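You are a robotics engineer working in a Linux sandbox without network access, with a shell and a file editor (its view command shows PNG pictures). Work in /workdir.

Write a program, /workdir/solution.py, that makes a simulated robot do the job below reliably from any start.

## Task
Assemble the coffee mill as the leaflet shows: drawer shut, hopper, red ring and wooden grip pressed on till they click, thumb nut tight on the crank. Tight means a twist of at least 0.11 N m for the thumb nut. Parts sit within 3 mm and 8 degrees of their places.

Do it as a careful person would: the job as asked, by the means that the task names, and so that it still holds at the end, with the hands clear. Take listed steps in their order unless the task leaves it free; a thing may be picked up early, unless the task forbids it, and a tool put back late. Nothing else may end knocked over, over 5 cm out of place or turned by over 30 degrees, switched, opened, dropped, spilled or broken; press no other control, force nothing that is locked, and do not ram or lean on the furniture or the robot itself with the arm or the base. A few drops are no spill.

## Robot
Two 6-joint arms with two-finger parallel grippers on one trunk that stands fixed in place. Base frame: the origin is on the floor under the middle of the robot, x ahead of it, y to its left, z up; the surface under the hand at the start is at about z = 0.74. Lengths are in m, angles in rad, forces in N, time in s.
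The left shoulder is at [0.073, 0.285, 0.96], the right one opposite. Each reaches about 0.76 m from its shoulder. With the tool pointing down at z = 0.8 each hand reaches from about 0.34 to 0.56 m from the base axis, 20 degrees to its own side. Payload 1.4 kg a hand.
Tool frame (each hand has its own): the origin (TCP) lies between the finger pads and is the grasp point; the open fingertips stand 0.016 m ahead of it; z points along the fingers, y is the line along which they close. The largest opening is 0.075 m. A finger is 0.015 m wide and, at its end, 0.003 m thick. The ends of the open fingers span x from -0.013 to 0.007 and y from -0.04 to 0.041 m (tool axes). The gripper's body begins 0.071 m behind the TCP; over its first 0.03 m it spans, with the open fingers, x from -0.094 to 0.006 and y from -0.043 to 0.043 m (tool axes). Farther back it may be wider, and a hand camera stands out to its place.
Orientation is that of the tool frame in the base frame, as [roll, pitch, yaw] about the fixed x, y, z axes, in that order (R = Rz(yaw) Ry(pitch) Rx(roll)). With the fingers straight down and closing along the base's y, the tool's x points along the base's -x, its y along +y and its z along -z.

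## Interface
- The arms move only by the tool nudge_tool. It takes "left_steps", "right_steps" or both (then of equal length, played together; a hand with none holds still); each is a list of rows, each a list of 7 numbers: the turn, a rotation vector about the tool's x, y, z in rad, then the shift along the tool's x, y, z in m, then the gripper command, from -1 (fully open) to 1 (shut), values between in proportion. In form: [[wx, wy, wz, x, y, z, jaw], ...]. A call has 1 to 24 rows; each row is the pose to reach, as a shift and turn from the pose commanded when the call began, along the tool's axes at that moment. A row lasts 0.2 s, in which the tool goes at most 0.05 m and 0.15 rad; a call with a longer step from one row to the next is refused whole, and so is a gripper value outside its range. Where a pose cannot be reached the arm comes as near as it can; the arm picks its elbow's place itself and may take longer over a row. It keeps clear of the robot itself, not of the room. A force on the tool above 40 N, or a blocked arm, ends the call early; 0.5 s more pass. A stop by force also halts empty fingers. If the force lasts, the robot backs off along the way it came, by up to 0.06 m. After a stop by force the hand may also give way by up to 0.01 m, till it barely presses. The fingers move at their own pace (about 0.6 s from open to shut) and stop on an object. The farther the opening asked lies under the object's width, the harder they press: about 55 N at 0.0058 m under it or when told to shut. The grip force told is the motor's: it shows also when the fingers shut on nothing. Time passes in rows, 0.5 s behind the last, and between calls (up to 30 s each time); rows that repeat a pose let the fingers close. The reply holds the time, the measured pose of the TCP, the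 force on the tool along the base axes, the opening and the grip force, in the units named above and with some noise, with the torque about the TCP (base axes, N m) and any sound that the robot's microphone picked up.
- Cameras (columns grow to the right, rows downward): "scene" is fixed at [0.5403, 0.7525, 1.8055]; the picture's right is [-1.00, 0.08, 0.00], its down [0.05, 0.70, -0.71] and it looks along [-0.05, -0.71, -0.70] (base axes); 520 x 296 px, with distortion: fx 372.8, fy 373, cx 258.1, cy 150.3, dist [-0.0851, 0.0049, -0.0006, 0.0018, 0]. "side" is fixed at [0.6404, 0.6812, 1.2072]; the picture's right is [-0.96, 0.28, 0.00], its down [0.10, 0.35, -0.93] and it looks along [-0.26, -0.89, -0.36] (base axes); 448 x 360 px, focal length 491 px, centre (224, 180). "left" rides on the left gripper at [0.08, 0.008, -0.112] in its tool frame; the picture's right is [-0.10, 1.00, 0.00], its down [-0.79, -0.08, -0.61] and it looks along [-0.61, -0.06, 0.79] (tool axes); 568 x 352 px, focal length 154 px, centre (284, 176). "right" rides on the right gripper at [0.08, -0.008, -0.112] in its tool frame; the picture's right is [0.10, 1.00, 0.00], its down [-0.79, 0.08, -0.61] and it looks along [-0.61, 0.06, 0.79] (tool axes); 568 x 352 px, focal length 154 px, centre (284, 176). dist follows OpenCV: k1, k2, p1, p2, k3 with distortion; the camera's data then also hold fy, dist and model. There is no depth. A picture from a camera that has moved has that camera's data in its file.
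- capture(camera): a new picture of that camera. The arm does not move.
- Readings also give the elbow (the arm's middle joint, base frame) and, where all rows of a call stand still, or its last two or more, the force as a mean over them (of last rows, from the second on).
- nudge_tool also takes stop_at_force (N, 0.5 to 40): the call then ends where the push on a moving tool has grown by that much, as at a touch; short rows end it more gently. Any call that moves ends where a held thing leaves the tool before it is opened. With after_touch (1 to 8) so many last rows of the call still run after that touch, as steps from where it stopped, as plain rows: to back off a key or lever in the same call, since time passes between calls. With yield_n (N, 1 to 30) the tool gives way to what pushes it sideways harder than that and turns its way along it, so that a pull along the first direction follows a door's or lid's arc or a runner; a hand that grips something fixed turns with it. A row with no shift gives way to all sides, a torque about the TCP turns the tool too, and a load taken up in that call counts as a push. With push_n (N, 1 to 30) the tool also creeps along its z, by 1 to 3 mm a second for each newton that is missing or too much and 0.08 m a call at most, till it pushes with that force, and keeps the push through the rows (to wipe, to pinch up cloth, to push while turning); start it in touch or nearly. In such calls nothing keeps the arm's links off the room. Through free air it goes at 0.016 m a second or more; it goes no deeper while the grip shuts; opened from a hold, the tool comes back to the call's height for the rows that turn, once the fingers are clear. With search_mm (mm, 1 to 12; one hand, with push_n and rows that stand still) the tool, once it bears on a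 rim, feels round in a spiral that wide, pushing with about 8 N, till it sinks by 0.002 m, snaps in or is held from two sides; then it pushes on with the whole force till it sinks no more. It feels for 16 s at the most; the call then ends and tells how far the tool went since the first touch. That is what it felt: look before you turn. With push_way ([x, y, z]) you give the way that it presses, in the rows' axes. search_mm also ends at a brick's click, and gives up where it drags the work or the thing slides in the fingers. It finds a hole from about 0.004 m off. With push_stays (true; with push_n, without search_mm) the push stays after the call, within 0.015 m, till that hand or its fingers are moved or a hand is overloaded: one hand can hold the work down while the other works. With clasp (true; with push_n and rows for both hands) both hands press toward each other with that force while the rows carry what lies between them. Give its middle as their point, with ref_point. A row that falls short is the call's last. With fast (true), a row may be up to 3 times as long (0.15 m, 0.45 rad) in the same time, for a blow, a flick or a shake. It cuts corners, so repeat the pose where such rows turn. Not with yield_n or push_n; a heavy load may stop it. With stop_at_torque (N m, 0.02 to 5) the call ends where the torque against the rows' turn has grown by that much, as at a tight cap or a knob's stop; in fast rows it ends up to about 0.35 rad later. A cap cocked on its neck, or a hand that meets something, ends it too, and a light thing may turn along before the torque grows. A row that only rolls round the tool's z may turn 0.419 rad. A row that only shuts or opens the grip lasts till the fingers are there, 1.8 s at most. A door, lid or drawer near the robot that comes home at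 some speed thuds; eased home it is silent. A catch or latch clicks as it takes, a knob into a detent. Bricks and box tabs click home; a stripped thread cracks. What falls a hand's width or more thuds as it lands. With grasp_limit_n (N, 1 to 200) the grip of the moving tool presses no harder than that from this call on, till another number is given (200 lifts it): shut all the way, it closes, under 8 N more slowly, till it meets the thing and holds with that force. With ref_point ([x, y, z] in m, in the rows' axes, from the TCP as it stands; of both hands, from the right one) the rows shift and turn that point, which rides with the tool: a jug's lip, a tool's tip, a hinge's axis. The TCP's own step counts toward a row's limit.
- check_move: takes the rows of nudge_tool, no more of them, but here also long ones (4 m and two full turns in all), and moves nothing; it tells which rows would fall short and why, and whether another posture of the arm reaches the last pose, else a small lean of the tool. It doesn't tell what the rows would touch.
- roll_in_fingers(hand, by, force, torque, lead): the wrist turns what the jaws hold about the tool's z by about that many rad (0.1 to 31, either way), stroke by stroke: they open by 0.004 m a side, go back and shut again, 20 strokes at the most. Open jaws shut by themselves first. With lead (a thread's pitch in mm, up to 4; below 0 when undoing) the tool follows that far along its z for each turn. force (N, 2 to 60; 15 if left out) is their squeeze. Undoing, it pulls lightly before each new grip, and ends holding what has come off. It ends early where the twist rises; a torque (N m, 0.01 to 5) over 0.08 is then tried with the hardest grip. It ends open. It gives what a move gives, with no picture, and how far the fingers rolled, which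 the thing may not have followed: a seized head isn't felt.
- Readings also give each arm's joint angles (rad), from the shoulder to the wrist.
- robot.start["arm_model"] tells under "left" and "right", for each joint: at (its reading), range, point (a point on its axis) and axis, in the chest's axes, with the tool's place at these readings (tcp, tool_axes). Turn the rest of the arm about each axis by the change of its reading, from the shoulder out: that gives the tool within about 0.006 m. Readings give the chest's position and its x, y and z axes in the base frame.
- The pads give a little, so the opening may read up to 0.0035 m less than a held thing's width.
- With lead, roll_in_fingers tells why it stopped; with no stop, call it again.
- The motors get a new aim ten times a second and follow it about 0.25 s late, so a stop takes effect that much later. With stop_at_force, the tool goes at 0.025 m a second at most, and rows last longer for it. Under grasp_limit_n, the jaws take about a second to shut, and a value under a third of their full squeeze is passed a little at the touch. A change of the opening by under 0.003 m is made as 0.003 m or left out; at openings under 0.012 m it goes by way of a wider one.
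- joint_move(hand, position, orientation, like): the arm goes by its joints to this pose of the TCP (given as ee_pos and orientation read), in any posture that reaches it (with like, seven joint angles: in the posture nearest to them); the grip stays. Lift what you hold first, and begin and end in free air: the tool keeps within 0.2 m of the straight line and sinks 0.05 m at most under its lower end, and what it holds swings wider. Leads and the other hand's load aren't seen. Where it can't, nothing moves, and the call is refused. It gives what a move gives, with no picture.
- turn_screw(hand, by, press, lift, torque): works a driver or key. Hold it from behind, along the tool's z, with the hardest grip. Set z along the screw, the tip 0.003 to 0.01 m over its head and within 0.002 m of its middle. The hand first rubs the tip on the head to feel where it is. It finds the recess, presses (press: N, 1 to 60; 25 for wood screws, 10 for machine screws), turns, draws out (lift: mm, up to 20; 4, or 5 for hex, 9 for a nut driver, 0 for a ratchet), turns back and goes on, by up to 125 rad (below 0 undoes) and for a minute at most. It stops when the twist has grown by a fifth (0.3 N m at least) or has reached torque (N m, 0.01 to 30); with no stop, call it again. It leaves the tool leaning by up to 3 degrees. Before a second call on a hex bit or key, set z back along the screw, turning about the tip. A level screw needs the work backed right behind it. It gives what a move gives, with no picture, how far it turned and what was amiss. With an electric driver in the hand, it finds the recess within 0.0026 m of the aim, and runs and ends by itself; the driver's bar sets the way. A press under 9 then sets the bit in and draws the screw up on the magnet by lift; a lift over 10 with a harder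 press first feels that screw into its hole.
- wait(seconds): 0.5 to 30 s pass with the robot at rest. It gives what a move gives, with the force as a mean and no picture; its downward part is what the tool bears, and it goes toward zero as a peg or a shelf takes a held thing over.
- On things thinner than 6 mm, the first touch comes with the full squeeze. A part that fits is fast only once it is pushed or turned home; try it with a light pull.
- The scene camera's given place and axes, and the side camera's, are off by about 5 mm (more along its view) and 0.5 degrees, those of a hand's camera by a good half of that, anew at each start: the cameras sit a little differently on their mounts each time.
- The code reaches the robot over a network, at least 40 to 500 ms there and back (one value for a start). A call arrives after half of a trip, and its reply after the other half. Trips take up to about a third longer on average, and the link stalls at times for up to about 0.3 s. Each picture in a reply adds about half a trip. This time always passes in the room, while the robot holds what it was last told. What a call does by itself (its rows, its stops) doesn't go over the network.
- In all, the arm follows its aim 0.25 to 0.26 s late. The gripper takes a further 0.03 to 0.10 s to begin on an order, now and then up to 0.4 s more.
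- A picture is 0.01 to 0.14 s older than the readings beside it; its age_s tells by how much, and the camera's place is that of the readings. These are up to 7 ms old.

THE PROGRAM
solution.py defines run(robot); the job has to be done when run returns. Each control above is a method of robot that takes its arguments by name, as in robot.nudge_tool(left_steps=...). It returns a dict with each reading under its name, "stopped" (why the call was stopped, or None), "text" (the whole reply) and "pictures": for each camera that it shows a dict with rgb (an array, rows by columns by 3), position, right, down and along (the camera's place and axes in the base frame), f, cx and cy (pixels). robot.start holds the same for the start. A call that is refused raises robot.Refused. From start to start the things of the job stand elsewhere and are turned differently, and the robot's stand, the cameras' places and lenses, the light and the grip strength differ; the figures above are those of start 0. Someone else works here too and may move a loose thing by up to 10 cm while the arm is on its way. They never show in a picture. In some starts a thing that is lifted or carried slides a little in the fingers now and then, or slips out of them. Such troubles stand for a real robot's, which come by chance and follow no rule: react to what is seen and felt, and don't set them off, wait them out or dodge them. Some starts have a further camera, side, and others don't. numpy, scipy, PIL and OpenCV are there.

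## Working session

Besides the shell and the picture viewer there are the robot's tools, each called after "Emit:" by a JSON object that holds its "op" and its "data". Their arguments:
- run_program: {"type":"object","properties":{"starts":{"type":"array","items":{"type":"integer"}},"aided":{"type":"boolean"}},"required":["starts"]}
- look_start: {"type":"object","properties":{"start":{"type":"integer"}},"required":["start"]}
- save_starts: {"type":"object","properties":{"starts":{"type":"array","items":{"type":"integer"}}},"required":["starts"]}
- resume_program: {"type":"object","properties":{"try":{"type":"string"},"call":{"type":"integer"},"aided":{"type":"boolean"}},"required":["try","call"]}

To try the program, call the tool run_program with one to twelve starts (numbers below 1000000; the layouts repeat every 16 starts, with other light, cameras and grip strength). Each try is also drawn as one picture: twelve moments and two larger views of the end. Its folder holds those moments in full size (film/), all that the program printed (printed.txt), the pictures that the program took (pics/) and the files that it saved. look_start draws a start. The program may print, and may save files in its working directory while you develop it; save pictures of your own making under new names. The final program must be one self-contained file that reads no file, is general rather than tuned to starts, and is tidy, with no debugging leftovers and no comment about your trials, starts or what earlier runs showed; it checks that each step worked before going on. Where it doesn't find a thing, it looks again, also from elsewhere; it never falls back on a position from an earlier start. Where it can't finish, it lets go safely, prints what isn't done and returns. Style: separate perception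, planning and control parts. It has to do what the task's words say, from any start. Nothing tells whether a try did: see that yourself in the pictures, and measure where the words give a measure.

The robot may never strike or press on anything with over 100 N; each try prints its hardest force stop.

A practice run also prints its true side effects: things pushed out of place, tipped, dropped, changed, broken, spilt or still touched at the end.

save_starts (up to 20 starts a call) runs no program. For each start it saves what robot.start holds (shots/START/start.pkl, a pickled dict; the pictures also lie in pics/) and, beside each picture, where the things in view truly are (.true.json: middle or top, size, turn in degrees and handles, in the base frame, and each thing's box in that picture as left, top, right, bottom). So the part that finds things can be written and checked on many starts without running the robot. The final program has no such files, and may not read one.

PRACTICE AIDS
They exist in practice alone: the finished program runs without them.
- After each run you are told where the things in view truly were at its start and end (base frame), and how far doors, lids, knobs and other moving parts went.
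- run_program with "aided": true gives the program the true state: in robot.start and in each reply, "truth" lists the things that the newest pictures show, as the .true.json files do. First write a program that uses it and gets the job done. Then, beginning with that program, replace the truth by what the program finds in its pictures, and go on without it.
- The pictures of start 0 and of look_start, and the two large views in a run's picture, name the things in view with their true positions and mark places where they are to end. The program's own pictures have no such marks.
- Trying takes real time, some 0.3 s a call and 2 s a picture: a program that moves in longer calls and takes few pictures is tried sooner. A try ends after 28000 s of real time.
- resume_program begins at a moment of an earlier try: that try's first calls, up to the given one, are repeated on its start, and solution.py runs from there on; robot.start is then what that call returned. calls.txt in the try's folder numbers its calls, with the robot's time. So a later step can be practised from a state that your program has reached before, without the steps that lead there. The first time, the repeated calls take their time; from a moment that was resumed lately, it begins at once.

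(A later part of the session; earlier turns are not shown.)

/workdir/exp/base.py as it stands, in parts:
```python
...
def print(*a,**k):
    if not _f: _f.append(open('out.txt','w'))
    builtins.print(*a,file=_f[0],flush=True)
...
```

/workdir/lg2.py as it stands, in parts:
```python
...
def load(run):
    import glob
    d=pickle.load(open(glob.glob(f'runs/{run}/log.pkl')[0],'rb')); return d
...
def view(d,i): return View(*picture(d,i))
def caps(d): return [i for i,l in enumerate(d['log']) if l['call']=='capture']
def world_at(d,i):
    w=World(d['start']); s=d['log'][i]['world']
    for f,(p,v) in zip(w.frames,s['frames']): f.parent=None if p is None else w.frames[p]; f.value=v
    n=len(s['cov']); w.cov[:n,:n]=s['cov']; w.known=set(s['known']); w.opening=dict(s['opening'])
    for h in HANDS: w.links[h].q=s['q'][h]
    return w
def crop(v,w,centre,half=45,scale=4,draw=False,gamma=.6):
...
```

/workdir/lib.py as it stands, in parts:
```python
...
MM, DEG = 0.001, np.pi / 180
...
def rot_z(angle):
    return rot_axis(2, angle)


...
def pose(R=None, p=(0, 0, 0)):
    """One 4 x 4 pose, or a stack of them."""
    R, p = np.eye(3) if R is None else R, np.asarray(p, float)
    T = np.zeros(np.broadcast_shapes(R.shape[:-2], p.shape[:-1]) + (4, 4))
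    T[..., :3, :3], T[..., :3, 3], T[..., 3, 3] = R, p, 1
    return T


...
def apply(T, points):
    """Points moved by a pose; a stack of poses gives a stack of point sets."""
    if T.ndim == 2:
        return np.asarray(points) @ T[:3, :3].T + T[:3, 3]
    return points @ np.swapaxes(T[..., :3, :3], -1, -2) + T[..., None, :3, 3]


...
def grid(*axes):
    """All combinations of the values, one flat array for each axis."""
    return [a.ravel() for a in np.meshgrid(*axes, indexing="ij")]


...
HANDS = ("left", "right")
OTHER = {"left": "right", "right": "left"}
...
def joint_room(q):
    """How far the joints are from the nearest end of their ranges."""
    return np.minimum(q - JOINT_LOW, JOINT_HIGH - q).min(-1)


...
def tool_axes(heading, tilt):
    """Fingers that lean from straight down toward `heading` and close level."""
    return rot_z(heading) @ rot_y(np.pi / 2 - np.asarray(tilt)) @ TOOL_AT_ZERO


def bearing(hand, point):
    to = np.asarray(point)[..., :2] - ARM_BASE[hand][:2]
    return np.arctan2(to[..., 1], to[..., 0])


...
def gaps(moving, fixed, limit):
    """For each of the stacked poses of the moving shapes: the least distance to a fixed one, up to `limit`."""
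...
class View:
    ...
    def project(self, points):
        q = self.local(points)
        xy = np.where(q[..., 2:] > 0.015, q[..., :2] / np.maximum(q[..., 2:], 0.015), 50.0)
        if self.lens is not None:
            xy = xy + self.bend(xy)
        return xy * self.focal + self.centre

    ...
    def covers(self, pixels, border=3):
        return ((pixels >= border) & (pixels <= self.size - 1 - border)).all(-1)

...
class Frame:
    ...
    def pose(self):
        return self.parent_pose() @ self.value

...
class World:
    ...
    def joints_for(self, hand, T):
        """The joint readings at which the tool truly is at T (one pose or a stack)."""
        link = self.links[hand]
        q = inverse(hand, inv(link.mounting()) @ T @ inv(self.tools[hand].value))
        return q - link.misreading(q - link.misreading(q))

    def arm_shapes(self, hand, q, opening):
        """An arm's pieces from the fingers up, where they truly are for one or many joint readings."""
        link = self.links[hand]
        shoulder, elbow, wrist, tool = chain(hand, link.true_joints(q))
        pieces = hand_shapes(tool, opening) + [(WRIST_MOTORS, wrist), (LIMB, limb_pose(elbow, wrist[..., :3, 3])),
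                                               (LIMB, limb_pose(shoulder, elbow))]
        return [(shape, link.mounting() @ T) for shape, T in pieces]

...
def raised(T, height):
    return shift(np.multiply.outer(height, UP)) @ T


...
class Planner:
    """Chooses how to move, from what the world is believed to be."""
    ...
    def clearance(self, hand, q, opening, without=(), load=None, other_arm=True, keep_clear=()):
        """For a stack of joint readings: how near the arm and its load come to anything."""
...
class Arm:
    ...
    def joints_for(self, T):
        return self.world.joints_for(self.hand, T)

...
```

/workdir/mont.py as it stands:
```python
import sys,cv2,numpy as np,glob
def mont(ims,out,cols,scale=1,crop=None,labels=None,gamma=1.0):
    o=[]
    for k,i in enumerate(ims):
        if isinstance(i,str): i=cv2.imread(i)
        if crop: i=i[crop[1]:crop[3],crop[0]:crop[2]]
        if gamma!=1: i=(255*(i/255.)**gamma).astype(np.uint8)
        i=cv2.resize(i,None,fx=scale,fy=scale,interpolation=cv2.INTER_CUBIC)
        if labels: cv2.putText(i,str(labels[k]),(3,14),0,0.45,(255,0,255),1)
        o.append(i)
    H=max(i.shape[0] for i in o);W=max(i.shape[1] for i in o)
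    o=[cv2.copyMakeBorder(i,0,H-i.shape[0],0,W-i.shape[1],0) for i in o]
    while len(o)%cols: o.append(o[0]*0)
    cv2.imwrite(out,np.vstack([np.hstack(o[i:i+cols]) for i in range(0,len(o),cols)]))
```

```bash
cd /workdir && cat exp/dbg.py exp/m2.py build.sh o.sh dry.py lg2.py tp.py tr.py
```

```text
# ---------------------------------------------------------------- development shim
import pickle, builtins, time, traceback, copy
np.set_printoptions(precision=1, suppress=True, linewidth=200)
NAMES={'mill box':'box','grounds drawer':'drawer','ring burr':'burr','burr shaft':'shaft','shaft block':'stand','crank':'crank','bean hopper':'hopper','grind ring':'ring','thumb nut':'nut','wooden grip':'grip','leaflet':'leaflet'}
_out=[]
def say(*a):
    if not _out: _out.append(open('out.txt','w'))
    builtins.print('%3d'%len(Spy.log),*a,file=_out[0],flush=True)
def extra_text(r):
    return ' / '.join(l for l in r['text'].split('\n') if not l.startswith(('time','left_','right_','chest','taken','left joints allow','right joints allow')))
class Abort(BaseException): pass
class Spy:
    t0=None
    log=[]; truth={}; world=None
    def __init__(s,robot):
        Spy.t0=time.time()
        try:
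            import signal
            def stop(*a): raise Abort('alarm')
            signal.signal(signal.SIGALRM,stop); signal.alarm(2700)
        except Exception as e: say('no alarm',e)
        s.robot=robot; s.start=robot.start; s.Refused=robot.Refused; s.note(robot.start)
    def note(s,r):
        for t in r.get('truth') or []: Spy.truth[NAMES.get(t['name'],t['name'])]=t
    def __getattr__(s,name):
        def call(**k):
            if len(Spy.log)>1100 or time.time()-Spy.t0>2400: raise Abort('budget')
            r=getattr(s.robot,name)(**k); s.note(r)
            e={a:b for a,b in r.items() if a!='pictures'}
            e['pictures']={c:{**p,'rgb':cv2.imencode('.png',p['rgb'])[1]} for c,p in (r.get('pictures') or {}).items()}
            w=Spy.world
            snap=None if w is None or name!='capture' else dict(frames=[(None if f.parent is None else w.frames.index(f.parent),f.value) for f in w.frames],cov=w.cov.copy(),known=set(w.known),q={h:w.links[h].q for h in HANDS},opening=dict(w.opening))
            Spy.log.append(dict(call=name,args=k,reply=e,world=snap))
            if extra_text(r): say('   >>',extra_text(r)[:300])
            return r
        return call
    def dump(s):
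        say('wall %.0f cpu %.0f'%(time.time()-Spy.t0,time.process_time()))
        pickle.dump(dict(start=dict(s.start),log=Spy.log),open('log.pkl','wb'))
def true_pose(name):
    t=Spy.truth[name]
    return pose(rot_z(t['yaw']*DEG),[t['centre'][0],t['centre'][1],t['foot_top_z'][0]])
def versus(world,name):
    if name not in Spy.truth: return ''
    t=Spy.truth[name]; T=world.pose(name)
    c=apply(T,[0,0,SHAPES[name].height/2])
    return '%s est-true %s yaw %.0f tilt %.0f/%s foot %.0f'%(name,(c-t['centre'])*1e3,wrap(yaw_of(T)-t['yaw']*DEG)/DEG,lean_of(T)/DEG,t['tilt'],(t['foot_top_z'][0]-TABLE_Z)*1e3)
def describe(name,p):
    T=p.goal@p.grasp.tool
    return f"{name} {p.hand} cost {p.cost:.1f} tilt {np.degrees(np.arctan2(-T[2,0],-T[2,2])):.0f} width {p.grasp.width*1e3:.0f} goal {p.goal[:3,3]*1e3} yaw {np.degrees(yaw_of(p.goal)):.0f}"

class Job:
    def __init__(s,robot):
        s.robot=robot; s.world=Spy.world=World(robot.start); s.planner=Planner(s.world)
        s.arms={h:Arm(robot,s.world,h) for h in HANDS}
        s.held=None
    def look(s,*cams,tag=''):
        views=[View(c,s.robot.capture(camera=c)['pictures'][c]) for c in cams]
        w=s.world
        for n in SHAPES:
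            if n in Spy.truth and w.things[n].parent is None and (n not in w.known or norm(true_pose(n)[:3,3]-w.pose(n)[:3,3])>.008):
                n in w.known and say('truth ->',n); w.put(n,true_pose(n),spread(.6,.1,.02,.5))
                if n=='shaft':
                    T=true_pose(n);T[2,3]=TABLE_Z; w.put('stand',T,spread(.6,.1,.02,.5))
        m=w.follow(views); bad=' '.join('%s %.1f'%(k,v) for k,v in m.items() if v<.6); bad and say('look',tag,*cams,bad)
        return m
    def travel(s,hand,q,load=None):
        s.arms[hand].follow(s.planner.path(hand,q,load),(22 if load else 36)*MM)
    def park(s,hand):
        if np.abs(s.arms[hand].q-REST).max()>.1: s.travel(hand,REST)
    def survey(s):
        s.look('scene','left','right')
        for h in HANDS: s.park(h)
        s.look('scene','left','right')
        for h in HANDS:
            for q in ([.65,-.1,1.8,.85,1.57,0],[.2,.2,1.4,.9,1.2,.5]):
                s.travel(h,np.array(q)); s.look(h)
            s.park(h)
    def pick(s,name,plan):
        w=s.world; arm=s.arms[plan.hand]; G=plan.grasp.tool
        say('PICK',describe(name,plan))
        s.park(OTHER[plan.hand]); arm.open_to(plan.grasp.opening)
        was=w.pose(name)
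        s.travel(plan.hand,arm.joints_for(raised(was@G,LIFT)))
        s.robot.wait(seconds=3)
        w.loosen(name,spread(1,0,0,.5)); s.look(plan.hand)
        if norm(w.pose(name)[:3,3]-was[:3,3])>.01: return False
        arm.settle(raised(w.pose(name)@G,LIFT),2*MM,1)
        arm.slide(raised(w.pose(name)@G,3*MM)); s.look(plan.hand)
        arm.settle(w.pose(name)@G,1*MM)
        arm.open_to(0); say('width %.1f'%(arm.opening*1e3),versus(w,name))
        w.put(name,w.pose(name),np.array([1,1.5,1,15,20,20])*MM,w.tools[plan.hand])
        top=raised(arm.tool,LIFT); arm.bear(WEIGHT[name]); arm.slide(top); say('lift err',difference(arm.tool,top)*1e3)
        arm.settle(top,3*MM,2); s.look(plan.hand,tag='lifted'); say(versus(w,name),'droop',arm.droop*1e3,'in hand',difference(inv(arm.tool)@w.pose(name),inv(G))*1e3)
        return True
    def tool_for(s,name,hand,T): return T@inv(s.world.pose(name))@s.world.tool(hand)
    def set_down(s,name,plan):
        w=s.world; arm=s.arms[plan.hand]; h=plan.hand
        s.travel(h,arm.joints_for(s.tool_for(name,h,raised(plan.goal,LIFT))),name)
        w.loosen(name,spread(1,1,1,1)); s.look(h); say(versus(w,name))
        arm.settle(s.tool_for(name,h,raised(plan.goal,LIFT)),3*MM,2)
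        arm.slide(s.tool_for(name,h,raised(plan.goal,6*MM)))
        arm.slide(s.tool_for(name,h,raised(plan.goal,-2*MM)),2*MM); say('down',versus(w,name))
        s.release(name,plan,None)
    def release(s,name,plan,parent,rise=LIFT):
        w=s.world; arm=s.arms[plan.hand]
        arm.bear(0)
        T=w.pose(name)
        if parent is None: w.put(name,pose(rot_z(yaw_of(T)),[*T[:2,3],TABLE_Z]),spread(2,.1,.02,2))
        else: w.put(name,T,spread(1.5,2,1,2),w.things[parent])
        arm.open_to(plan.grasp.opening); arm.slide(raised(arm.tool,rise)); s.look(plan.hand,tag='released'); say(versus(w,name))
    def move_box(s):
        for _ in range(5):
            plan,way=s.planner.site(); name='box'
            if way: name=way[0]; plan=s.planner.stopover(name,None,[(r,plan.goal) for r in rooms_against(name)])
            if s.pick(name,plan):
                s.set_down(name,plan)
                if name=='box': return plan

    def bring(s,name,goals_of,rise,touching=()):
        for _ in range(3):
            goals=goals_of(); costs=s.planner.fitting_costs(name,goals,rise,touching)
            plan=s.planner.transfer(name,goals,costs)
            if plan.cost>1.5:
                over=s.planner.stopover(name,costs,[(BOX_ROOM,s.world.pose('box'))]); say('direct',plan.cost,'stopover',over.cost)
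                if over.cost+.5<plan.cost:
                    if s.pick(name,over): s.set_down(name,over)
                    continue
            if not np.isfinite(plan.cost): raise Setback('no plan')
            if s.pick(name,plan): return plan
        raise Setback('bring failed')
    def rel(s,name,T): return difference(s.world.pose(name),T)*1e3
    def align(s,name,h,target,tol,watch=True):
        w=s.world; arm=s.arms[h]
        for i in range(4):
            w.loosen(name,spread(.3,.3,.3,.3)); s.look(*([h,OTHER[h]] if watch else [h]))
            T=s.tool_for(name,h,target()); 
            if arm.miss(T)<tol*1.3: break
            arm.settle(T,tol,5)
        say('aligned',i,s.rel(name,target()),versus(w,name))
    def watch(s,h,point,names,slope,future):
        w=s.world; to=point-w.cameras[h].pose[:3,3]
        s.arms[OTHER[h]].jaw=-1
        keep=[x for T in future for x in w.arm_shapes(h,w.joints_for(h,T),.05)]
        s.travel(OTHER[h],s.planner.viewpoint(OTHER[h],point,names,slope,np.arctan2(to[1],to[0]),keep))
        t2=point-w.cameras[OTHER[h]].pose[:3,3]; say('watch dist %.2f slope %.0f angle %.0f'%(norm(t2),np.degrees(np.arcsin(-t2[2]/norm(t2))),np.degrees(np.arccos(unit(t2[:2])@unit(to[:2])))))
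    def work(s,name,h,at,end,force,tries=4,swing=(2.5,2.5,0,0,0,25),pivot=(0,0,0),down=0):
        w=s.world; arm=s.arms[h]; way=unit(at(0)[:3,3]-at(10)[:3,3]); P=shift(np.array(pivot)*MM)
        left=lambda: (at(0)[:3,3]-w.pose(name)[:3,3])@way/MM
        stuck=0
        for _ in range(20):
            z=left()
            if z<end or stuck>tries: break
            n=24 if stuck else 8; k=np.arange(n)+1; env=np.sqrt(np.abs(np.sin(np.pi*k/n)))*stuck
            wave=np.sin(2*np.pi*k[:,None]/[6,6,5,9,11,12]+[np.pi/2,0,0,0,0,0])*swing*MM*env[:,None]
            zs=z+0*k if stuck else z-k/n*min(12,z-end+3)
            Ts=np.array([s.tool_for(name,h,at(d)@twisted(P,x)@inv(P)) for x,d in zip(wave,zs)])
            q=arm.joints_for(Ts); lead=np.clip(arm.joints_for(s.tool_for(name,h,at(z-12)))-arm.q,-.8*FRICTION_LAG,.8*FRICTION_LAG)
            arm.play(arm.aims_for(q)+lead*(stuck==0)+arm.strain(q,(way*force-down*UP)*(stuck>0)))
            say('work',stuck,'left %.1f'%left(),difference(inv(at(left()))@w.pose(name)@P,P)*1e3,versus(w,name))
            stuck=stuck+1 if z-left()<(2 if stuck else 6) else 0
        return left()
    def drawer(s):
        w=s.world; name='drawer'
        plan=s.bring(name,lambda:(w.pose('box')@DRAWER_MOUTH)[None],LIFT); h=plan.hand; arm=s.arms[h]
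        at=lambda y,z=11.5: w.pose('box')@shift(np.array([0,y,z])*MM)
        s.travel(h,arm.joints_for(s.tool_for(name,h,at(-135,25))),name)
        s.align(name,h,lambda:at(-130,16),3*MM,False); s.align(name,h,lambda:at(-119,15),1*MM,False); arm.slide(s.tool_for(name,h,at(-116,9)@pose(rot_x(-.015))),2*MM)
        if s.work(name,h,lambda d:at(-21-d,10)@pose(rot_x(-.015*(d>85))),48,1,4,(2,0,0,0,30,10),(0,59,0),1)>60: s.look(h); raise Setback('drawer stuck')
        w.loosen(name,spread(1,1,1,1)); s.look(h,OTHER[h]); say((inv(w.pose('box'))@w.pose(name))[:3,3]*1e3)
        s.release(name,plan,'box')
        R=arm.tool[:3,:3]; arm.open_to(0)
        tip=lambda y,z: pose(R,apply(w.pose('box'),np.array([0,y,z])*MM))
        y0=(inv(w.pose('box'))@w.pose(name))[1,3]*1e3-59.5-18
        arm.slide(tip(y0,85)); arm.slide(tip(y0,40)); arm.settle(tip(y0,40),1.5*MM)
        for y in (-95,-85,-80,-70,-55):
            arm.slide(tip(y,40),4*MM); say('push',y,(inv(w.pose('box'))@arm.tool)[:3,3]*1e3,(inv(true_pose('box'))@true_pose(name))[:3,3]*1e3,versus(w,'box'))
        arm.slide(tip(-110,45)); arm.slide(tip(-110,90))
        w.put(name,at(-21,9.6),spread(2,1,1,1),w.things['box']); s.look(h,OTHER[h]); say(versus(w,name),(inv(w.pose('box'))@w.pose(name))[:3,3]*1e3)
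    def seat(s,name):
        w=s.world; base,at,turns,stops,force=SEATS[name]
        local=pose(rot_z(np.array(turns)*DEG),np.array(at)*MM)@shift([-CRANK_HUB*MM*(name=='crank'),0,0])
        plan=s.bring(name,lambda:w.pose(base)@local,(stops[0]+8)*MM,s.done); h=plan.hand; arm=s.arms[h]
        L=local[np.abs(w.pose(base)@local-plan.goal).sum((1,2)).argmin()]
        over=lambda z: w.pose(base)@raised(L,z*MM)
        def target(z):
            T=over(z)
            if name=='hopper' and z>20: T[:2,3]=apply(w.pose('shaft'),[0,0,.12])[:2]
            return T
        s.travel(h,arm.joints_for(s.tool_for(name,h,target(stops[0]+14))),name)
        s.watch(h,apply(over(stops[-1]),[CRANK_HUB*MM*(name=='crank'),0,.03*(name in('hopper','shaft'))]),[name,*s.done],.3,[s.tool_for(name,h,target(z)) for z in (0,50,100)])
        for z in stops:
            s.align(name,h,lambda:target(z),(.6 if z==stops[-1] else 2)*MM)
            if z!=stops[-1]: arm.slide(s.tool_for(name,h,target(stops[-1]+2)),5*MM)
        if name=='nut': return s.nut(plan,over)
        z=s.work(name,h,target,1 if name=='burr' else -10,1.5,3)
        arm.heard=''
        if force:
            q=arm.joints_for(s.tool_for(name,h,over(z)))
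            for f in (4,8,12,16,20,25,30):
                arm.play(np.linspace(arm.aim,arm.aims_for(q)+arm.strain(q,-f*UP),5)[1:])
                say('press',f,s.rel(name,over(0)),versus(w,name),Spy.log[-1]['reply'][h+'_wrist_force'])
                if 'click' in arm.heard: break
            arm.play(np.linspace(arm.aim,arm.aims_for(arm.q),7)[1:])
        w.loosen(name,spread(1,2,1,1)); s.look(h,OTHER[h],tag='seated')
        s.release(name,plan,'box',.05); s.look(OTHER[h]); s.done.append(name)
        say('SEATED',name,(inv(w.pose('box'))@w.pose(name))[:3,3]*1e3,Spy.truth[name])
    def nut(s,plan,over):
        w=s.world; h=plan.hand; arm=s.arms[h]; name='nut'
        arm.slide(s.tool_for(name,h,over(6)),2*MM); say('lower',s.rel(name,over(0)),versus(w,name))
        for i in range(3):
            r=arm.take(s.robot.roll_in_fingers(hand=h,by=25,force=15,torque=.14,lead=1.5)); say(r['stopped'],Spy.truth['nut'],Spy.truth['crank']['yaw'],arm.tool[:3,3]*1e3)
            s.robot.capture(camera=OTHER[h])
WEIGHT=dict(box=8.6,drawer=.6,burr=.8,shaft=.7,hopper=1.5,ring=.1,crank=.5,nut=.4,grip=.1)
STEEP=dict(burr=1,shaft=1,crank=2)
SEATS=dict(burr=('box',(0,0,84.5),(0,180),(17,),0),shaft=('box',(0,0,62),(0,90,180,270),(50,28),0),hopper=('box',(0,0,84.5),(0,180),(108,60),1),
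  ring=('shaft',(0,0,83.5),ALL_ROUND,(46,),1),crank=('shaft',(0,0,99),(0,90,180,270),(30,),0),nut=('shaft',(0,0,110),ALL_ROUND,(18,),0),grip=('crank',(CRANK_PIN,0,10.7),ALL_ROUND,(19,),1))
def run(robot):
    spy=Spy(robot)
    try:
        job=Job(spy); job.done=['box','drawer']; job.survey(); job.move_box()
        job.drawer()
        for name in SEATS: job.seat(name)
        for h in HANDS: job.park(h)
    except BaseException: say(traceback.format_exc())
    spy.dump()
#!/bin/bash
# usage: build.sh [extra files...]  -> solution.py (and lib.py without the extras)
cat src/[a-z]_*.py > lib.py
cat lib.py "$@" > solution.py
#!/bin/bash
# o.sh RUNGLOB [from-call] [to-call]: compact out.txt
for d in runs/$1; do echo "== $d"; grep -v '^    \|^  File\|Traceback' $d/out.txt | awk -v a=${2:-0} -v b=${3:-99999} '($1+0>=a && $1+0<=b) || $1+0==0' | sed 's/  */ /g; s/est-true //g; s/\[ /[/g; s/ \]/]/g' | cut -c1-${W:-190}; done
import sys,pickle,numpy as np
import solution as S
from tp import start_poses
class Fake:
    Refused=RuntimeError
    def __init__(s,n):
        s.start=pickle.load(open(f'shots/{n}/start.pkl','rb')); s.state={k:v for k,v in s.start.items() if k!='pictures'}; s.state.update(text='',stopped=None)
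        s.cmd={h:S.read_pose(s.start,h) for h in S.HANDS}
    def nudge_tool(s,**k):
        for h in S.HANDS:
            if h+'_steps' in k:
                r=k[h+'_steps'][-1]; T=s.cmd[h]=s.cmd[h]@S.pose(S.rot_exp(r[:3]),r[3:6])
                s.state.update({h+'_ee_pos':T[:3,3],h+'_orientation':S.Rotation.from_matrix(T[:3,:3]).as_euler('xyz'),h+'_grip_width':.0375*(1-r[6])})
        return dict(s.state)
    def wait(s,**k): return dict(s.state)
    capture=roll_in_fingers=wait
n=int(sys.argv[1])
def look(s,*a,**k):
    if not s.world.known:
        for nm,T in start_poses(n).items():
            if nm in S.SHAPES: s.world.put(nm,T,S.spread(1,1,1,1))
S.Job.look=look; S.STIFFNESS*=1e4; S.FRICTION_LAG*=1e-3
S.Spy.truth={}
S.true_pose=lambda n:S.Spy.world.pose(n)
import collections; S.Spy.truth=collections.defaultdict(lambda:dict(yaw=0)); S.versus=lambda *a:''
S.run(Fake(n))
import pickle,cv2,numpy as np
from tp import *
from mont import mont
np.set_printoptions(precision=2,suppress=True,linewidth=200)
def load(run):
    import glob
    d=pickle.load(open(glob.glob(f'runs/{run}/log.pkl')[0],'rb')); return d
def picture(d,i):
    (c,p),=d['log'][i]['reply']['pictures'].items()
    return c,{**p,'rgb':cv2.imdecode(p['rgb'],1)}
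def view(d,i): return View(*picture(d,i))
def caps(d): return [i for i,l in enumerate(d['log']) if l['call']=='capture']
def world_at(d,i):
    w=World(d['start']); s=d['log'][i]['world']
    for f,(p,v) in zip(w.frames,s['frames']): f.parent=None if p is None else w.frames[p]; f.value=v
    n=len(s['cov']); w.cov[:n,:n]=s['cov']; w.known=set(s['known']); w.opening=dict(s['opening'])
    for h in HANDS: w.links[h].q=s['q'][h]
    return w
def crop(v,w,centre,half=45,scale=4,draw=False,gamma=.6):
    v.pose=w.cameras[v.camera].pose
    c=v.project(np.array([centre]))[0]
    up=v.project(np.array([centre])+[0,0,.01])[0]-c; a=np.degrees(np.arctan2(up[0],-up[1]))
    M=cv2.getRotationMatrix2D(tuple(map(float,c)),float(a),scale); M[:,2]+=half*scale-c
    im=cv2.warpAffine((255*(v.image[...,::-1]/255)**gamma).astype(np.uint8),M,(int(2*half*scale),)*2,flags=cv2.INTER_CUBIC)
    if draw:
        bodies=w.thing_bodies()+w.robot_bodies(v.camera)
        line=outline(v,bodies,[k for k,b in enumerate(bodies) if b.frame])
        if len(line.pixels):
          off,cl=find_edges(v,line,np.full(len(line.pixels),2.5)); f=lambda p:tuple((M[:,:2]@p+M[:,2]).round().astype(int))
          for p,n,o,c in zip(line.pixels,line.normals,off,cl):
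            if draw>1 and c>.15: cv2.line(im,f(p),f(p+n*o*3),(0,0,255))
            cv2.circle(im,f(p),1 if scale>3 else 0,(0,255,0) if c>.15 else (255,0,0),-1)
    return im
import numpy as np
from lib import *
NAMES={'mill box':'box','grounds drawer':'drawer','ring burr':'burr','burr shaft':'shaft','shaft block':'stand','crank':'crank','bean hopper':'hopper','grind ring':'ring','thumb nut':'nut','wooden grip':'grip','leaflet':'leaflet'}
def tposes(things):
    d={}
    for t in things:
        d[NAMES[t['name']]]=pose(rot_z(t['yaw']*DEG),[t['centre'][0],t['centre'][1],t['foot_top_z'][0]])
    if 'shaft' in d and 'stand' not in d and d['shaft'][2,3]<.75:
        d['stand']=d['shaft'].copy(); d['stand'][2,3]=.74
    return d
def start_poses(s):
    from tr import truth
    return tposes(truth(s).values())
import json,glob,pickle,sys
def truth(s):
    d={}
    for f in glob.glob(f'shots/{s}/pics/*.true.json'):
        for t in json.load(open(f))['things']:
            d[t['name']]=t
    return d
if __name__=='__main__':
  for s in range(16):
    d=truth(s)
    st=pickle.load(open(f'shots/{s}/start.pkl','rb'))
    print(s, st['left_ee_pos'], st['right_ee_pos'], st['chest position'], list(st['pictures']))
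    for n,t in sorted(d.items()):
        print('   ',n,t['centre'],t['size'],t['yaw'],t['tilt'],t['foot_top_z'],{k:v for k,v in t.items() if k not in('name','centre','size','yaw','tilt','foot_top_z','box')})
```

```bash
cd /workdir && ls runs/ runs/014*/ && ./o.sh '014*' 318 400 | head -70; sed -n '1,3p;370,390p' runs/014*/calls.txt | cut -c1-150
```

```text
runs/:
002_start13
003_start0
004_start10
004_start12
004_start5
004_start9
005_start3
005_start4
006_start0
006_start5
007_start5
007_start8
008_start10
008_start8
009_start10
009_start2
010_start10
010_start2
011_start10
012_start10
013_start10
014_start10

runs/014_start10/:
calls.txt
film
film.png
log.pkl
out.txt
pics
printed.txt
solution.py
== runs/014_start10
320 width 10.9 crank [-1.5 -1. -0.4] yaw -0 tilt 0/0 foot 0
322 lift err [0.4 0.8 0.7 1.3 -2. 1.]
323 crank [-0.9 -0.4 0.5] yaw -0 tilt 0/0 foot 40 droop [0.2 0.6 -2.8 0. 1.2 1.2] in hand [0.3 -0.1 -0.4 3.8 10.6 1.1]
326 watch dist 0.28 slope 18 angle 106
331 aligned 1 [-0.1 0.6 0.2 3. -1.2 -3.4] crank [-0.9 -0.6 0.8] yaw -0 tilt 0/0 foot 187
332 work 0 left 20.7 [0.5 0.6 0. -1.4 -2. 1.4] crank [-1.2 -0.5 0.2] yaw -0 tilt 0/0 foot 178
333 work 0 left 11.4 [1.4 0.3 0. -1.9 -3.9 1.4] crank [-0.6 -0.8 -0.] yaw -0 tilt 0/0 foot 169
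334 work 0 left 2.8 [0.6 0.5 0. -1.6 -4. 0.6] crank [-1. -0.5 0.4] yaw -0 tilt 0/0 foot 160
335 work 0 left 2.0 [0.4 -0.1 0. -3.4 -10.9 0.2] crank [-0.6 -0.9 -0.5] yaw -0 tilt 1/0 foot 160
336 work 1 left 2.4 [0.3 0.2 0. -3.1 1.8 -2.6] crank [-0.9 -0.7 1.] yaw -0 tilt 0/1 foot 158
337 work 2 left 2.3 [-0.6 -1. 0. -3.1 2.7 -8.6] crank [-0. -2. 0.9] yaw -1 tilt 0/1 foot 158
338 work 3 left 1.9 [-1. -0.4 0. -3.2 0.5 -11.5] crank [-0.7 -1.2 0.5] yaw 0 tilt 0/1 foot 158
344 crank [-0.7 -0.7 4.4] yaw 0 tilt 2/10 foot 147
345 look left box 0.6 crank 0.4
345 SEATED crank [-1.5 -34.9 159.4] {'name': 'crank', 'centre': [0.31, 0.038, 0.907], 'size': [0.088, 0.019, 0.024], 'yaw': 72.0, 'tilt': 10, 'foot_top_z': [0.887, 0.926]}
345 PICK nut right cost 0.5 tilt 0 width 23 goal [298.6 3.1 908.8] yaw 117
357 width 21.1 nut [-0. -0.2 -0.5] yaw -0 tilt 0/0 foot 0
359 lift err [-0.6 0.1 -0.9 -0.2 4.1 0.6]
360 nut [0.9 -0.3 -0.2] yaw -0 tilt 0/0 foot 38 droop [-2.4 -0.3 -10.5 4.3 1.2 1.1] in hand [-0.9 -0. -0.6 3.2 1.9 -1.2]
362 watch dist 0.22 slope 5 angle 75
375 aligned 2 [0.1 0.6 0.5 -1.1 -3. 6.3] nut [-0.4 -0.1 0.7] yaw 0 tilt 0/1 foot 186
376 lower [0.2 0.2 6.4 1.4 0.7 0.1] nut [-0.3 -0.6 0.6] yaw -0 tilt 0/0 foot 175
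377 >> fingers rolled: 2.112 / strokes: 3 / stopped: the grip shut on nothing
377 the grip shut on nothing {'name': 'thumb nut', 'centre': [0.3, 0.004, 0.924], 'size': [0.023, 0.023, 0.019], 'yaw': 19.0, 'tilt': 0, 'foot_top_z': [0.915, 0.934]} 21.0 [323.4 -2.7 930.8]
379 >> fingers rolled: 0.0 / strokes: 0 / stopped: the jaws are shut, and hold nothing
379 the jaws are shut, and hold nothing {'name': 'thumb nut', 'centre': [0.3, 0.004, 0.924], 'size': [0.023, 0.023, 0.019], 'yaw': 19.0, 'tilt': 0, 'foot_top_z': [0.915, 0.934]} 21.0 [323.3 
381 >> fingers rolled: 0.0 / strokes: 0 / stopped: the jaws are shut, and hold nothing
381 the jaws are shut, and hold nothing {'name': 'thumb nut', 'centre': [0.3, 0.004, 0.924], 'size': [0.023, 0.023, 0.019], 'yaw': 19.0, 'tilt': 0, 'foot_top_z': [0.915, 0.934]} 21.0 [323.3 
382 PICK grip right cost 0.1 tilt 15 width 30 goal [319.8 71.1 900.7] yaw 103
385 >> right hand out of reach, approached as far as the arm can: row 11 (row 11: joint 4 at its end (1 is at the shoulder); short by 0.008 m and 0.017 rad)
<run_path>.Setback: the right arm stopped: out of reach

385 wall 1041 cpu 35
1 0.2 s capture
2 0.3 s capture
3 0.5 s capture
370 778.4 s nudge_tool
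371 782.0 s nudge_tool
372 785.6 s nudge_tool
373 789.3 s nudge_tool
374 789.4 s capture
375 789.5 s capture
376 791.8 s nudge_tool
377 864.8 s roll_in_fingers
378 864.9 s capture
379 867.1 s roll_in_fingers
380 867.2 s capture
381 869.3 s roll_in_fingers
382 869.4 s capture
383 873.9 s nudge_tool
384 875.3 s nudge_tool
385 878.3 s nudge_tool
```

View /workdir/start0/pics/000_side.png

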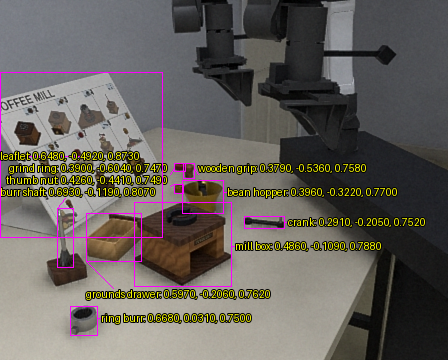

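```bash
cd /workdir && cat > t5.py <<'E'
from lg2 import *
d=load('014*')
ims=[]
for i in caps(d):
    if i>=338:
        w=world_at(d,i); v=view(d,i)
        c=apply(w.pose('shaft'),[0,0,.11])
        v.pose=w.cameras[v.camera].pose
        if v.covers(v.project(c[None]))[0]:
            im=crop(v,w,c,40,4); cv2.putText(im,f'{i} {v.camera}',(3,15),0,.5,(0,255,255)); ims.append(im)
print(len(ims))
ims=ims[:4]+ims[-8:]
cv2.imwrite('v/a.png',np.vstack([np.hstack(ims[k:k+4]) for k in (0,4,8)]))
for i in (375,376): print(d['log'][i]['reply']['text'])
E
python3 t5.py
```

```text
13
time: 791.8
left_ee_pos: [0.3759, 0.1111, 0.9927]
left_orientation: [3.105, 1.259, 2.187]
left_wrist_force: [-1.1, 0.4, -0.2]
left_wrist_torque: [0.02, 0.02, 0.0]
left_grip_width: 0.0749
left_grip_force: 0.0
left_joint angles: [0.316, -0.316, 0.0, 2.527, -0.267, 1.004, -0.22]
left_elbow: [0.0011, 0.3192, 1.2109]
right_ee_pos: [0.2934, 0.0103, 0.9363]
right_orientation: [3.072, -0.041, 2.787]
right_wrist_force: [0.5, 1.5, 1.1]
right_wrist_torque: [-0.09, -0.02, 0.03]
right_grip_width: 0.0211
right_grip_force: 56.8
right_joint angles: [0.794, 0.473, 0.0, 1.419, 1.203, 1.506, 1.152]
right_elbow: [0.1579, -0.2001, 1.195]
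right joints allow a turn about the tool's z of: [0.873, -1.396]
chest position: [-0.0001, 0.0, 0.96]
chest axes: [[1.0, 0.0, 0.0], [0.0, 1.0, 0.0], [0.0, 0.0, 1.0]]
time: 864.8
left_ee_pos: [0.3773, 0.1147, 0.9859]
left_orientation: [3.119, 1.234, 2.218]
left_wrist_force: [-0.9, -0.3, -0.4]
left_mean force: [-0.24, 0.6, -0.31]
left_wrist_torque: [0.04, 0.07, 0.02]
left_grip_width: 0.0749
left_grip_force: 0.3
left_joint angles: [0.314, -0.305, 0.0, 2.527, -0.255, 1.021, -0.223]
left_elbow: [0.004, 0.3178, 1.212]
right_ee_pos: [0.3165, 0.0036, 0.9329]
right_orientation: [3.035, 0.094, -2.39]
right_wrist_force: [-0.2, 0.1, -0.1]
right_mean force: [-0.55, -0.99, -0.35]
right_wrist_torque: [0.03, -0.01, 0.0]
right_grip_width: 0.0007
right_grip_force: 0.1
right_joint angles: [0.82, 0.578, 0.0, 1.257, 1.204, 1.471, 0.066]
right_elbow: [0.1719, -0.1801, 1.181]
chest position: [-0.0001, 0.0, 0.96]
chest axes: [[1.0, 0.0, 0.0], [0.0, 1.0, 0.0], [0.0, 0.0, 1.0]]
fingers rolled: 2.112
strokes: 3
stopped: the grip shut on nothing
```

View /workdir/v/a.png

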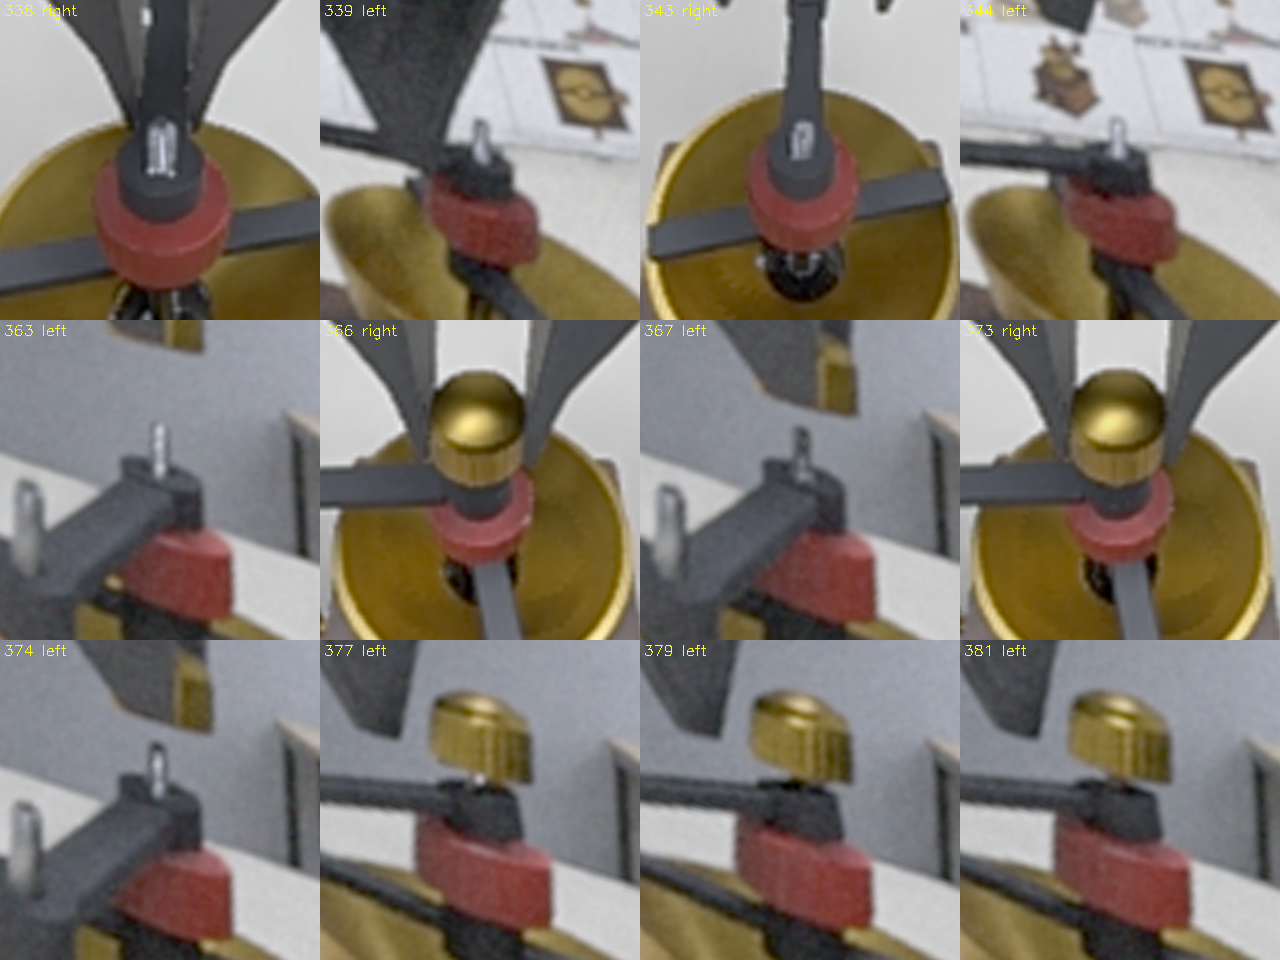

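```bash
cd /workdir && cat > t6.py <<'E'
from lg2 import *
import time
d=load('014*'); w=world_at(d,344); P=Planner(w)
axis=w.pose('shaft')[:3,3]; print(axis)
heads=np.arange(-180,180,6)*DEG
def longest(ok):
    best=(0,0);s=None
    for i,o in enumerate([*ok,False]):
        if o and s is None: s=i
        if not o and s is not None:
            if i-s>best[1]-best[0]: best=(s,i)
            s=None
    return best
for turner in HANDS:
    h=OTHER[turner]; hs=heads+bearing(turner,axis)
    qn=w.joints_for(turner,pose(tool_axes(hs,0*hs),[*axis[:2],.74+.19])); okn=joint_room(qn)>.09
    print(turner,'free range',np.degrees(hs[okn][[0,-1]]),okn.sum()*6,joint_room(qn)[okn].round(2))
    shapes=w.arm_shapes(turner,qn,.035)
    for a in range(-180,180,30):
        end=np.r_[axis[:2]+.07*rot_z(a*DEG)[:2,0],.74+.156]
        aside,tilt=grid(np.arange(-45,46,15)*DEG,np.arange(50,96,10)*DEG)
        tools=pose(tool_axes(a*DEG+np.pi+aside,tilt),end)
        q=w.joints_for(h,tools); ok=np.flatnonzero((joint_room(q)>.12)&(joint_room(w.joints_for(h,raised(tools,.035)))>.09))
        res=[]
        if len(ok):
          cl=P.clearance(h,q[ok],.03,['crank'],other_arm=False)
          for k,c in zip(ok,cl):
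            if c<.004: continue
            g=gaps(shapes,w.arm_shapes(h,q[k],.03),.02); s,e=longest(okn&(g>.015))
            res.append(((e-s-1)*6,round(aside[k]/DEG),round(tilt[k]/DEG),round(c*1e3)))
        print(' crank dir',a,sorted(res,key=lambda r:-r[0]+abs(r[1]))[:4])
E
time python3 t6.py
```

```text
[0.3 0.  0.8]
left free range [-165.19   62.81] 234 [0.18 0.28 0.36 0.35 0.34 0.34 0.33 0.32 0.31 0.3  0.3  0.29 0.28 0.27 0.27 0.26 0.26 0.26 0.26 0.25 0.26 0.26 0.26 0.26 0.27 0.27 0.28 0.29 0.3  0.3  0.31 0.32 0.33 0.34 0.35 0.35 0.36 0.29 0.18]
 crank dir -180 []
 crank dir -150 [(-6, 45, 50, 8)]
 crank dir -120 [(-6, 0, 50, 6), (18, 30, 60, 9), (-6, 15, 50, 14), (12, 45, 60, 7)]
 crank dir -90 [(84, 0, 70, 14), (60, 0, 60, 16), (60, -15, 60, 14), (60, 15, 60, 14)]
 crank dir -60 [(72, -30, 70, 8), (42, 0, 60, 16), (54, -15, 60, 14), (78, -45, 70, 8)]
 crank dir -30 [(6, -30, 60, 9), (-6, -30, 50, 10), (-6, -45, 50, 8), (-6, -45, 60, 7)]
 crank dir 0 []
 crank dir 30 []
 crank dir 60 []
 crank dir 90 []
 crank dir 120 []
 crank dir 150 []
right free range [-62.27 171.73] 240 [0.15 0.26 0.36 0.37 0.36 0.35 0.34 0.33 0.33 0.32 0.31 0.3  0.29 0.29 0.28 0.27 0.27 0.27 0.26 0.26 0.26 0.26 0.27 0.27 0.27 0.28 0.29 0.29 0.3  0.31 0.32 0.32 0.33 0.34 0.35 0.36 0.37 0.32 0.22
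 0.11]
 crank dir -180 []
 crank dir -150 []
 crank dir -120 []
 crank dir -90 []
 crank dir -60 []
 crank dir -30 []
 crank dir 0 []
 crank dir 30 [(48, 45, 70, 7), (12, 30, 60, 9), (-6, 30, 50, 10), (-6, 45, 50, 6)]
 crank dir 60 [(42, 0, 60, 15), (72, 30, 70, 8), (54, 15, 60, 13), (78, 45, 70, 7)]
 crank dir 90 [(84, 0, 70, 13), (66, 0, 60, 15), (60, -15, 60, 13), (60, 15, 60, 12)]
 crank dir 120 [(78, -45, 70, 7), (24, -30, 60, 8), (-6, 0, 50, 5), (-6, -15, 50, 13)]
 crank dir 150 [(-6, -45, 50, 8)]
real	0m2.282s
user	0m2.166s
sys	0m0.176s
```

```bash
cd /workdir && python3 - <<'E'
import re
s=open('t6.py').read()
s=s.replace("for turner in HANDS:","for turner in ['right']:").replace("aside,tilt=grid(np.arange(-45,46,15)*DEG,np.arange(50,96,10)*DEG)","aside,tilt,roll=grid(np.arange(-90,91,15)*DEG,np.arange(50,96,8)*DEG,np.arange(-90,91,30)*DEG)").replace("aside,tilt),end)","aside,tilt)@rot_z(roll),end)").replace("round(c*1e3)))","round(roll[k]/DEG),round(c*1e3)))").replace("key=lambda r:-r[0]+abs(r[1]))[:4])","key=lambda r:-r[0]+.3*abs(r[1]))[:3],'roll0',sorted([r for r in res if r[3]==0],key=lambda r:-r[0]+.3*abs(r[1]))[:2],'roll30',sorted([r for r in res if abs(r[3])==30],key=lambda r:-r[0]+.3*abs(r[1]))[:1])").replace("range(-180,180,30)","range(-30,180,15)").replace("g>.015","g>.012")
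open('t6.py','w').write(s)
E
time python3 t6.py | tail -15
```

```text
 0.11]
 crank dir -30 [(24, 90, 66, -90, 17), (12, 90, 66, -60, 23), (6, 90, 58, -90, 17)] roll0 [(0, 90, 66, 0, 9), (-6, 90, 50, 0, 6)] roll30 [(0, 90, 66, -30, 18)]
 crank dir -15 [(48, 90, 66, -90, 18), (42, 75, 66, -90, 16), (24, 75, 58, -90, 17)] roll0 [(12, 75, 66, 0, 7), (6, 90, 66, 0, 8)] roll30 [(18, 75, 66, -30, 13)]
 crank dir 0 [(234, 90, 82, -90, 17), (108, 90, 82, -60, 22), (96, 90, 74, -90, 18)] roll0 [(12, 60, 58, 0, 4), (6, 75, 58, 0, 5)] roll30 [(60, 90, 82, -30, 16)]
 crank dir 15 [(234, 75, 74, -90, 17), (234, 75, 82, -60, 21), (234, 75, 82, 90, 9)] roll0 [(60, 75, 82, 0, 7), (42, 45, 66, 0, 6)] roll30 [(78, 75, 82, -30, 16)]
 crank dir 30 [(234, 45, 66, -90, 11), (234, 60, 74, -90, 12), (234, 60, 82, 90, 15)] roll0 [(78, 75, 82, 0, 10), (72, 60, 82, 0, 10)] roll30 [(78, 60, 82, 30, 7)]
 crank dir 45 [(234, 15, 66, -90, 12), (234, 30, 66, -90, 11), (234, 45, 66, -90, 10)] roll0 [(78, 60, 74, 0, 9), (72, 45, 74, 0, 9)] roll30 [(90, 45, 82, 30, 6)]
 crank dir 60 [(234, 0, 66, -90, 14), (234, 15, 66, -90, 12), (234, 30, 66, -90, 10)] roll0 [(78, 30, 74, 0, 8), (78, 45, 66, 0, 6)] roll30 [(90, 30, 74, 30, 8)]
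 crank dir 75 [(234, 0, 66, -90, 14), (234, -15, 66, -90, 13), (234, 15, 66, -90, 12)] roll0 [(84, 15, 74, 0, 10), (84, 30, 66, 0, 8)] roll30 [(102, 15, 74, 30, 10)]
 crank dir 90 [(234, 0, 66, -90, 14), (234, 0, 74, -90, 12), (234, -15, 66, -90, 14)] roll0 [(96, 0, 74, 0, 13), (84, 0, 66, 0, 14)] roll30 [(108, 0, 66, 30, 14)]
 crank dir 105 [(234, -15, 66, -90, 13), (234, -15, 74, -90, 11), (234, -30, 66, -90, 13)] roll0 [(90, -15, 66, 0, 12), (84, -30, 66, 0, 8)] roll30 [(102, -30, 66, 30, 11)]
 crank dir 120 [(234, -30, 66, -90, 14), (234, -30, 74, -90, 6), (180, 60, 66, 90, 7)] roll0 [(96, -30, 66, 0, 7), (78, -45, 66, 0, 7)] roll30 [(114, -45, 66, 30, 11)]
 crank dir 135 [(168, 45, 50, 90, 11), (126, -45, 66, -90, 15), (96, -30, 50, -90, 14)] roll0 [(48, -60, 66, 0, 6), (30, -75, 66, 0, 7)] roll30 [(84, -60, 66, 30, 12)]
 crank dir 150 [(180, 30, 50, 90, 5), (174, 15, 50, 60, 8), (108, 30, 50, 60, 9)] roll0 [(54, -75, 74, 0, 9), (42, -75, 66, 0, 7)] roll30 [(72, -30, 50, 30, 9)]
 crank dir 165 [(180, 0, 50, 60, 5), (174, -15, 50, 60, 6), (126, 15, 50, 60, 6)] roll0 [(36, -90, 74, 0, 8), (30, -90, 66, 0, 7)] roll30 [(72, -45, 50, 30, 7)]
real	0m15.489s
user	0m15.331s
sys	0m0.282s
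```

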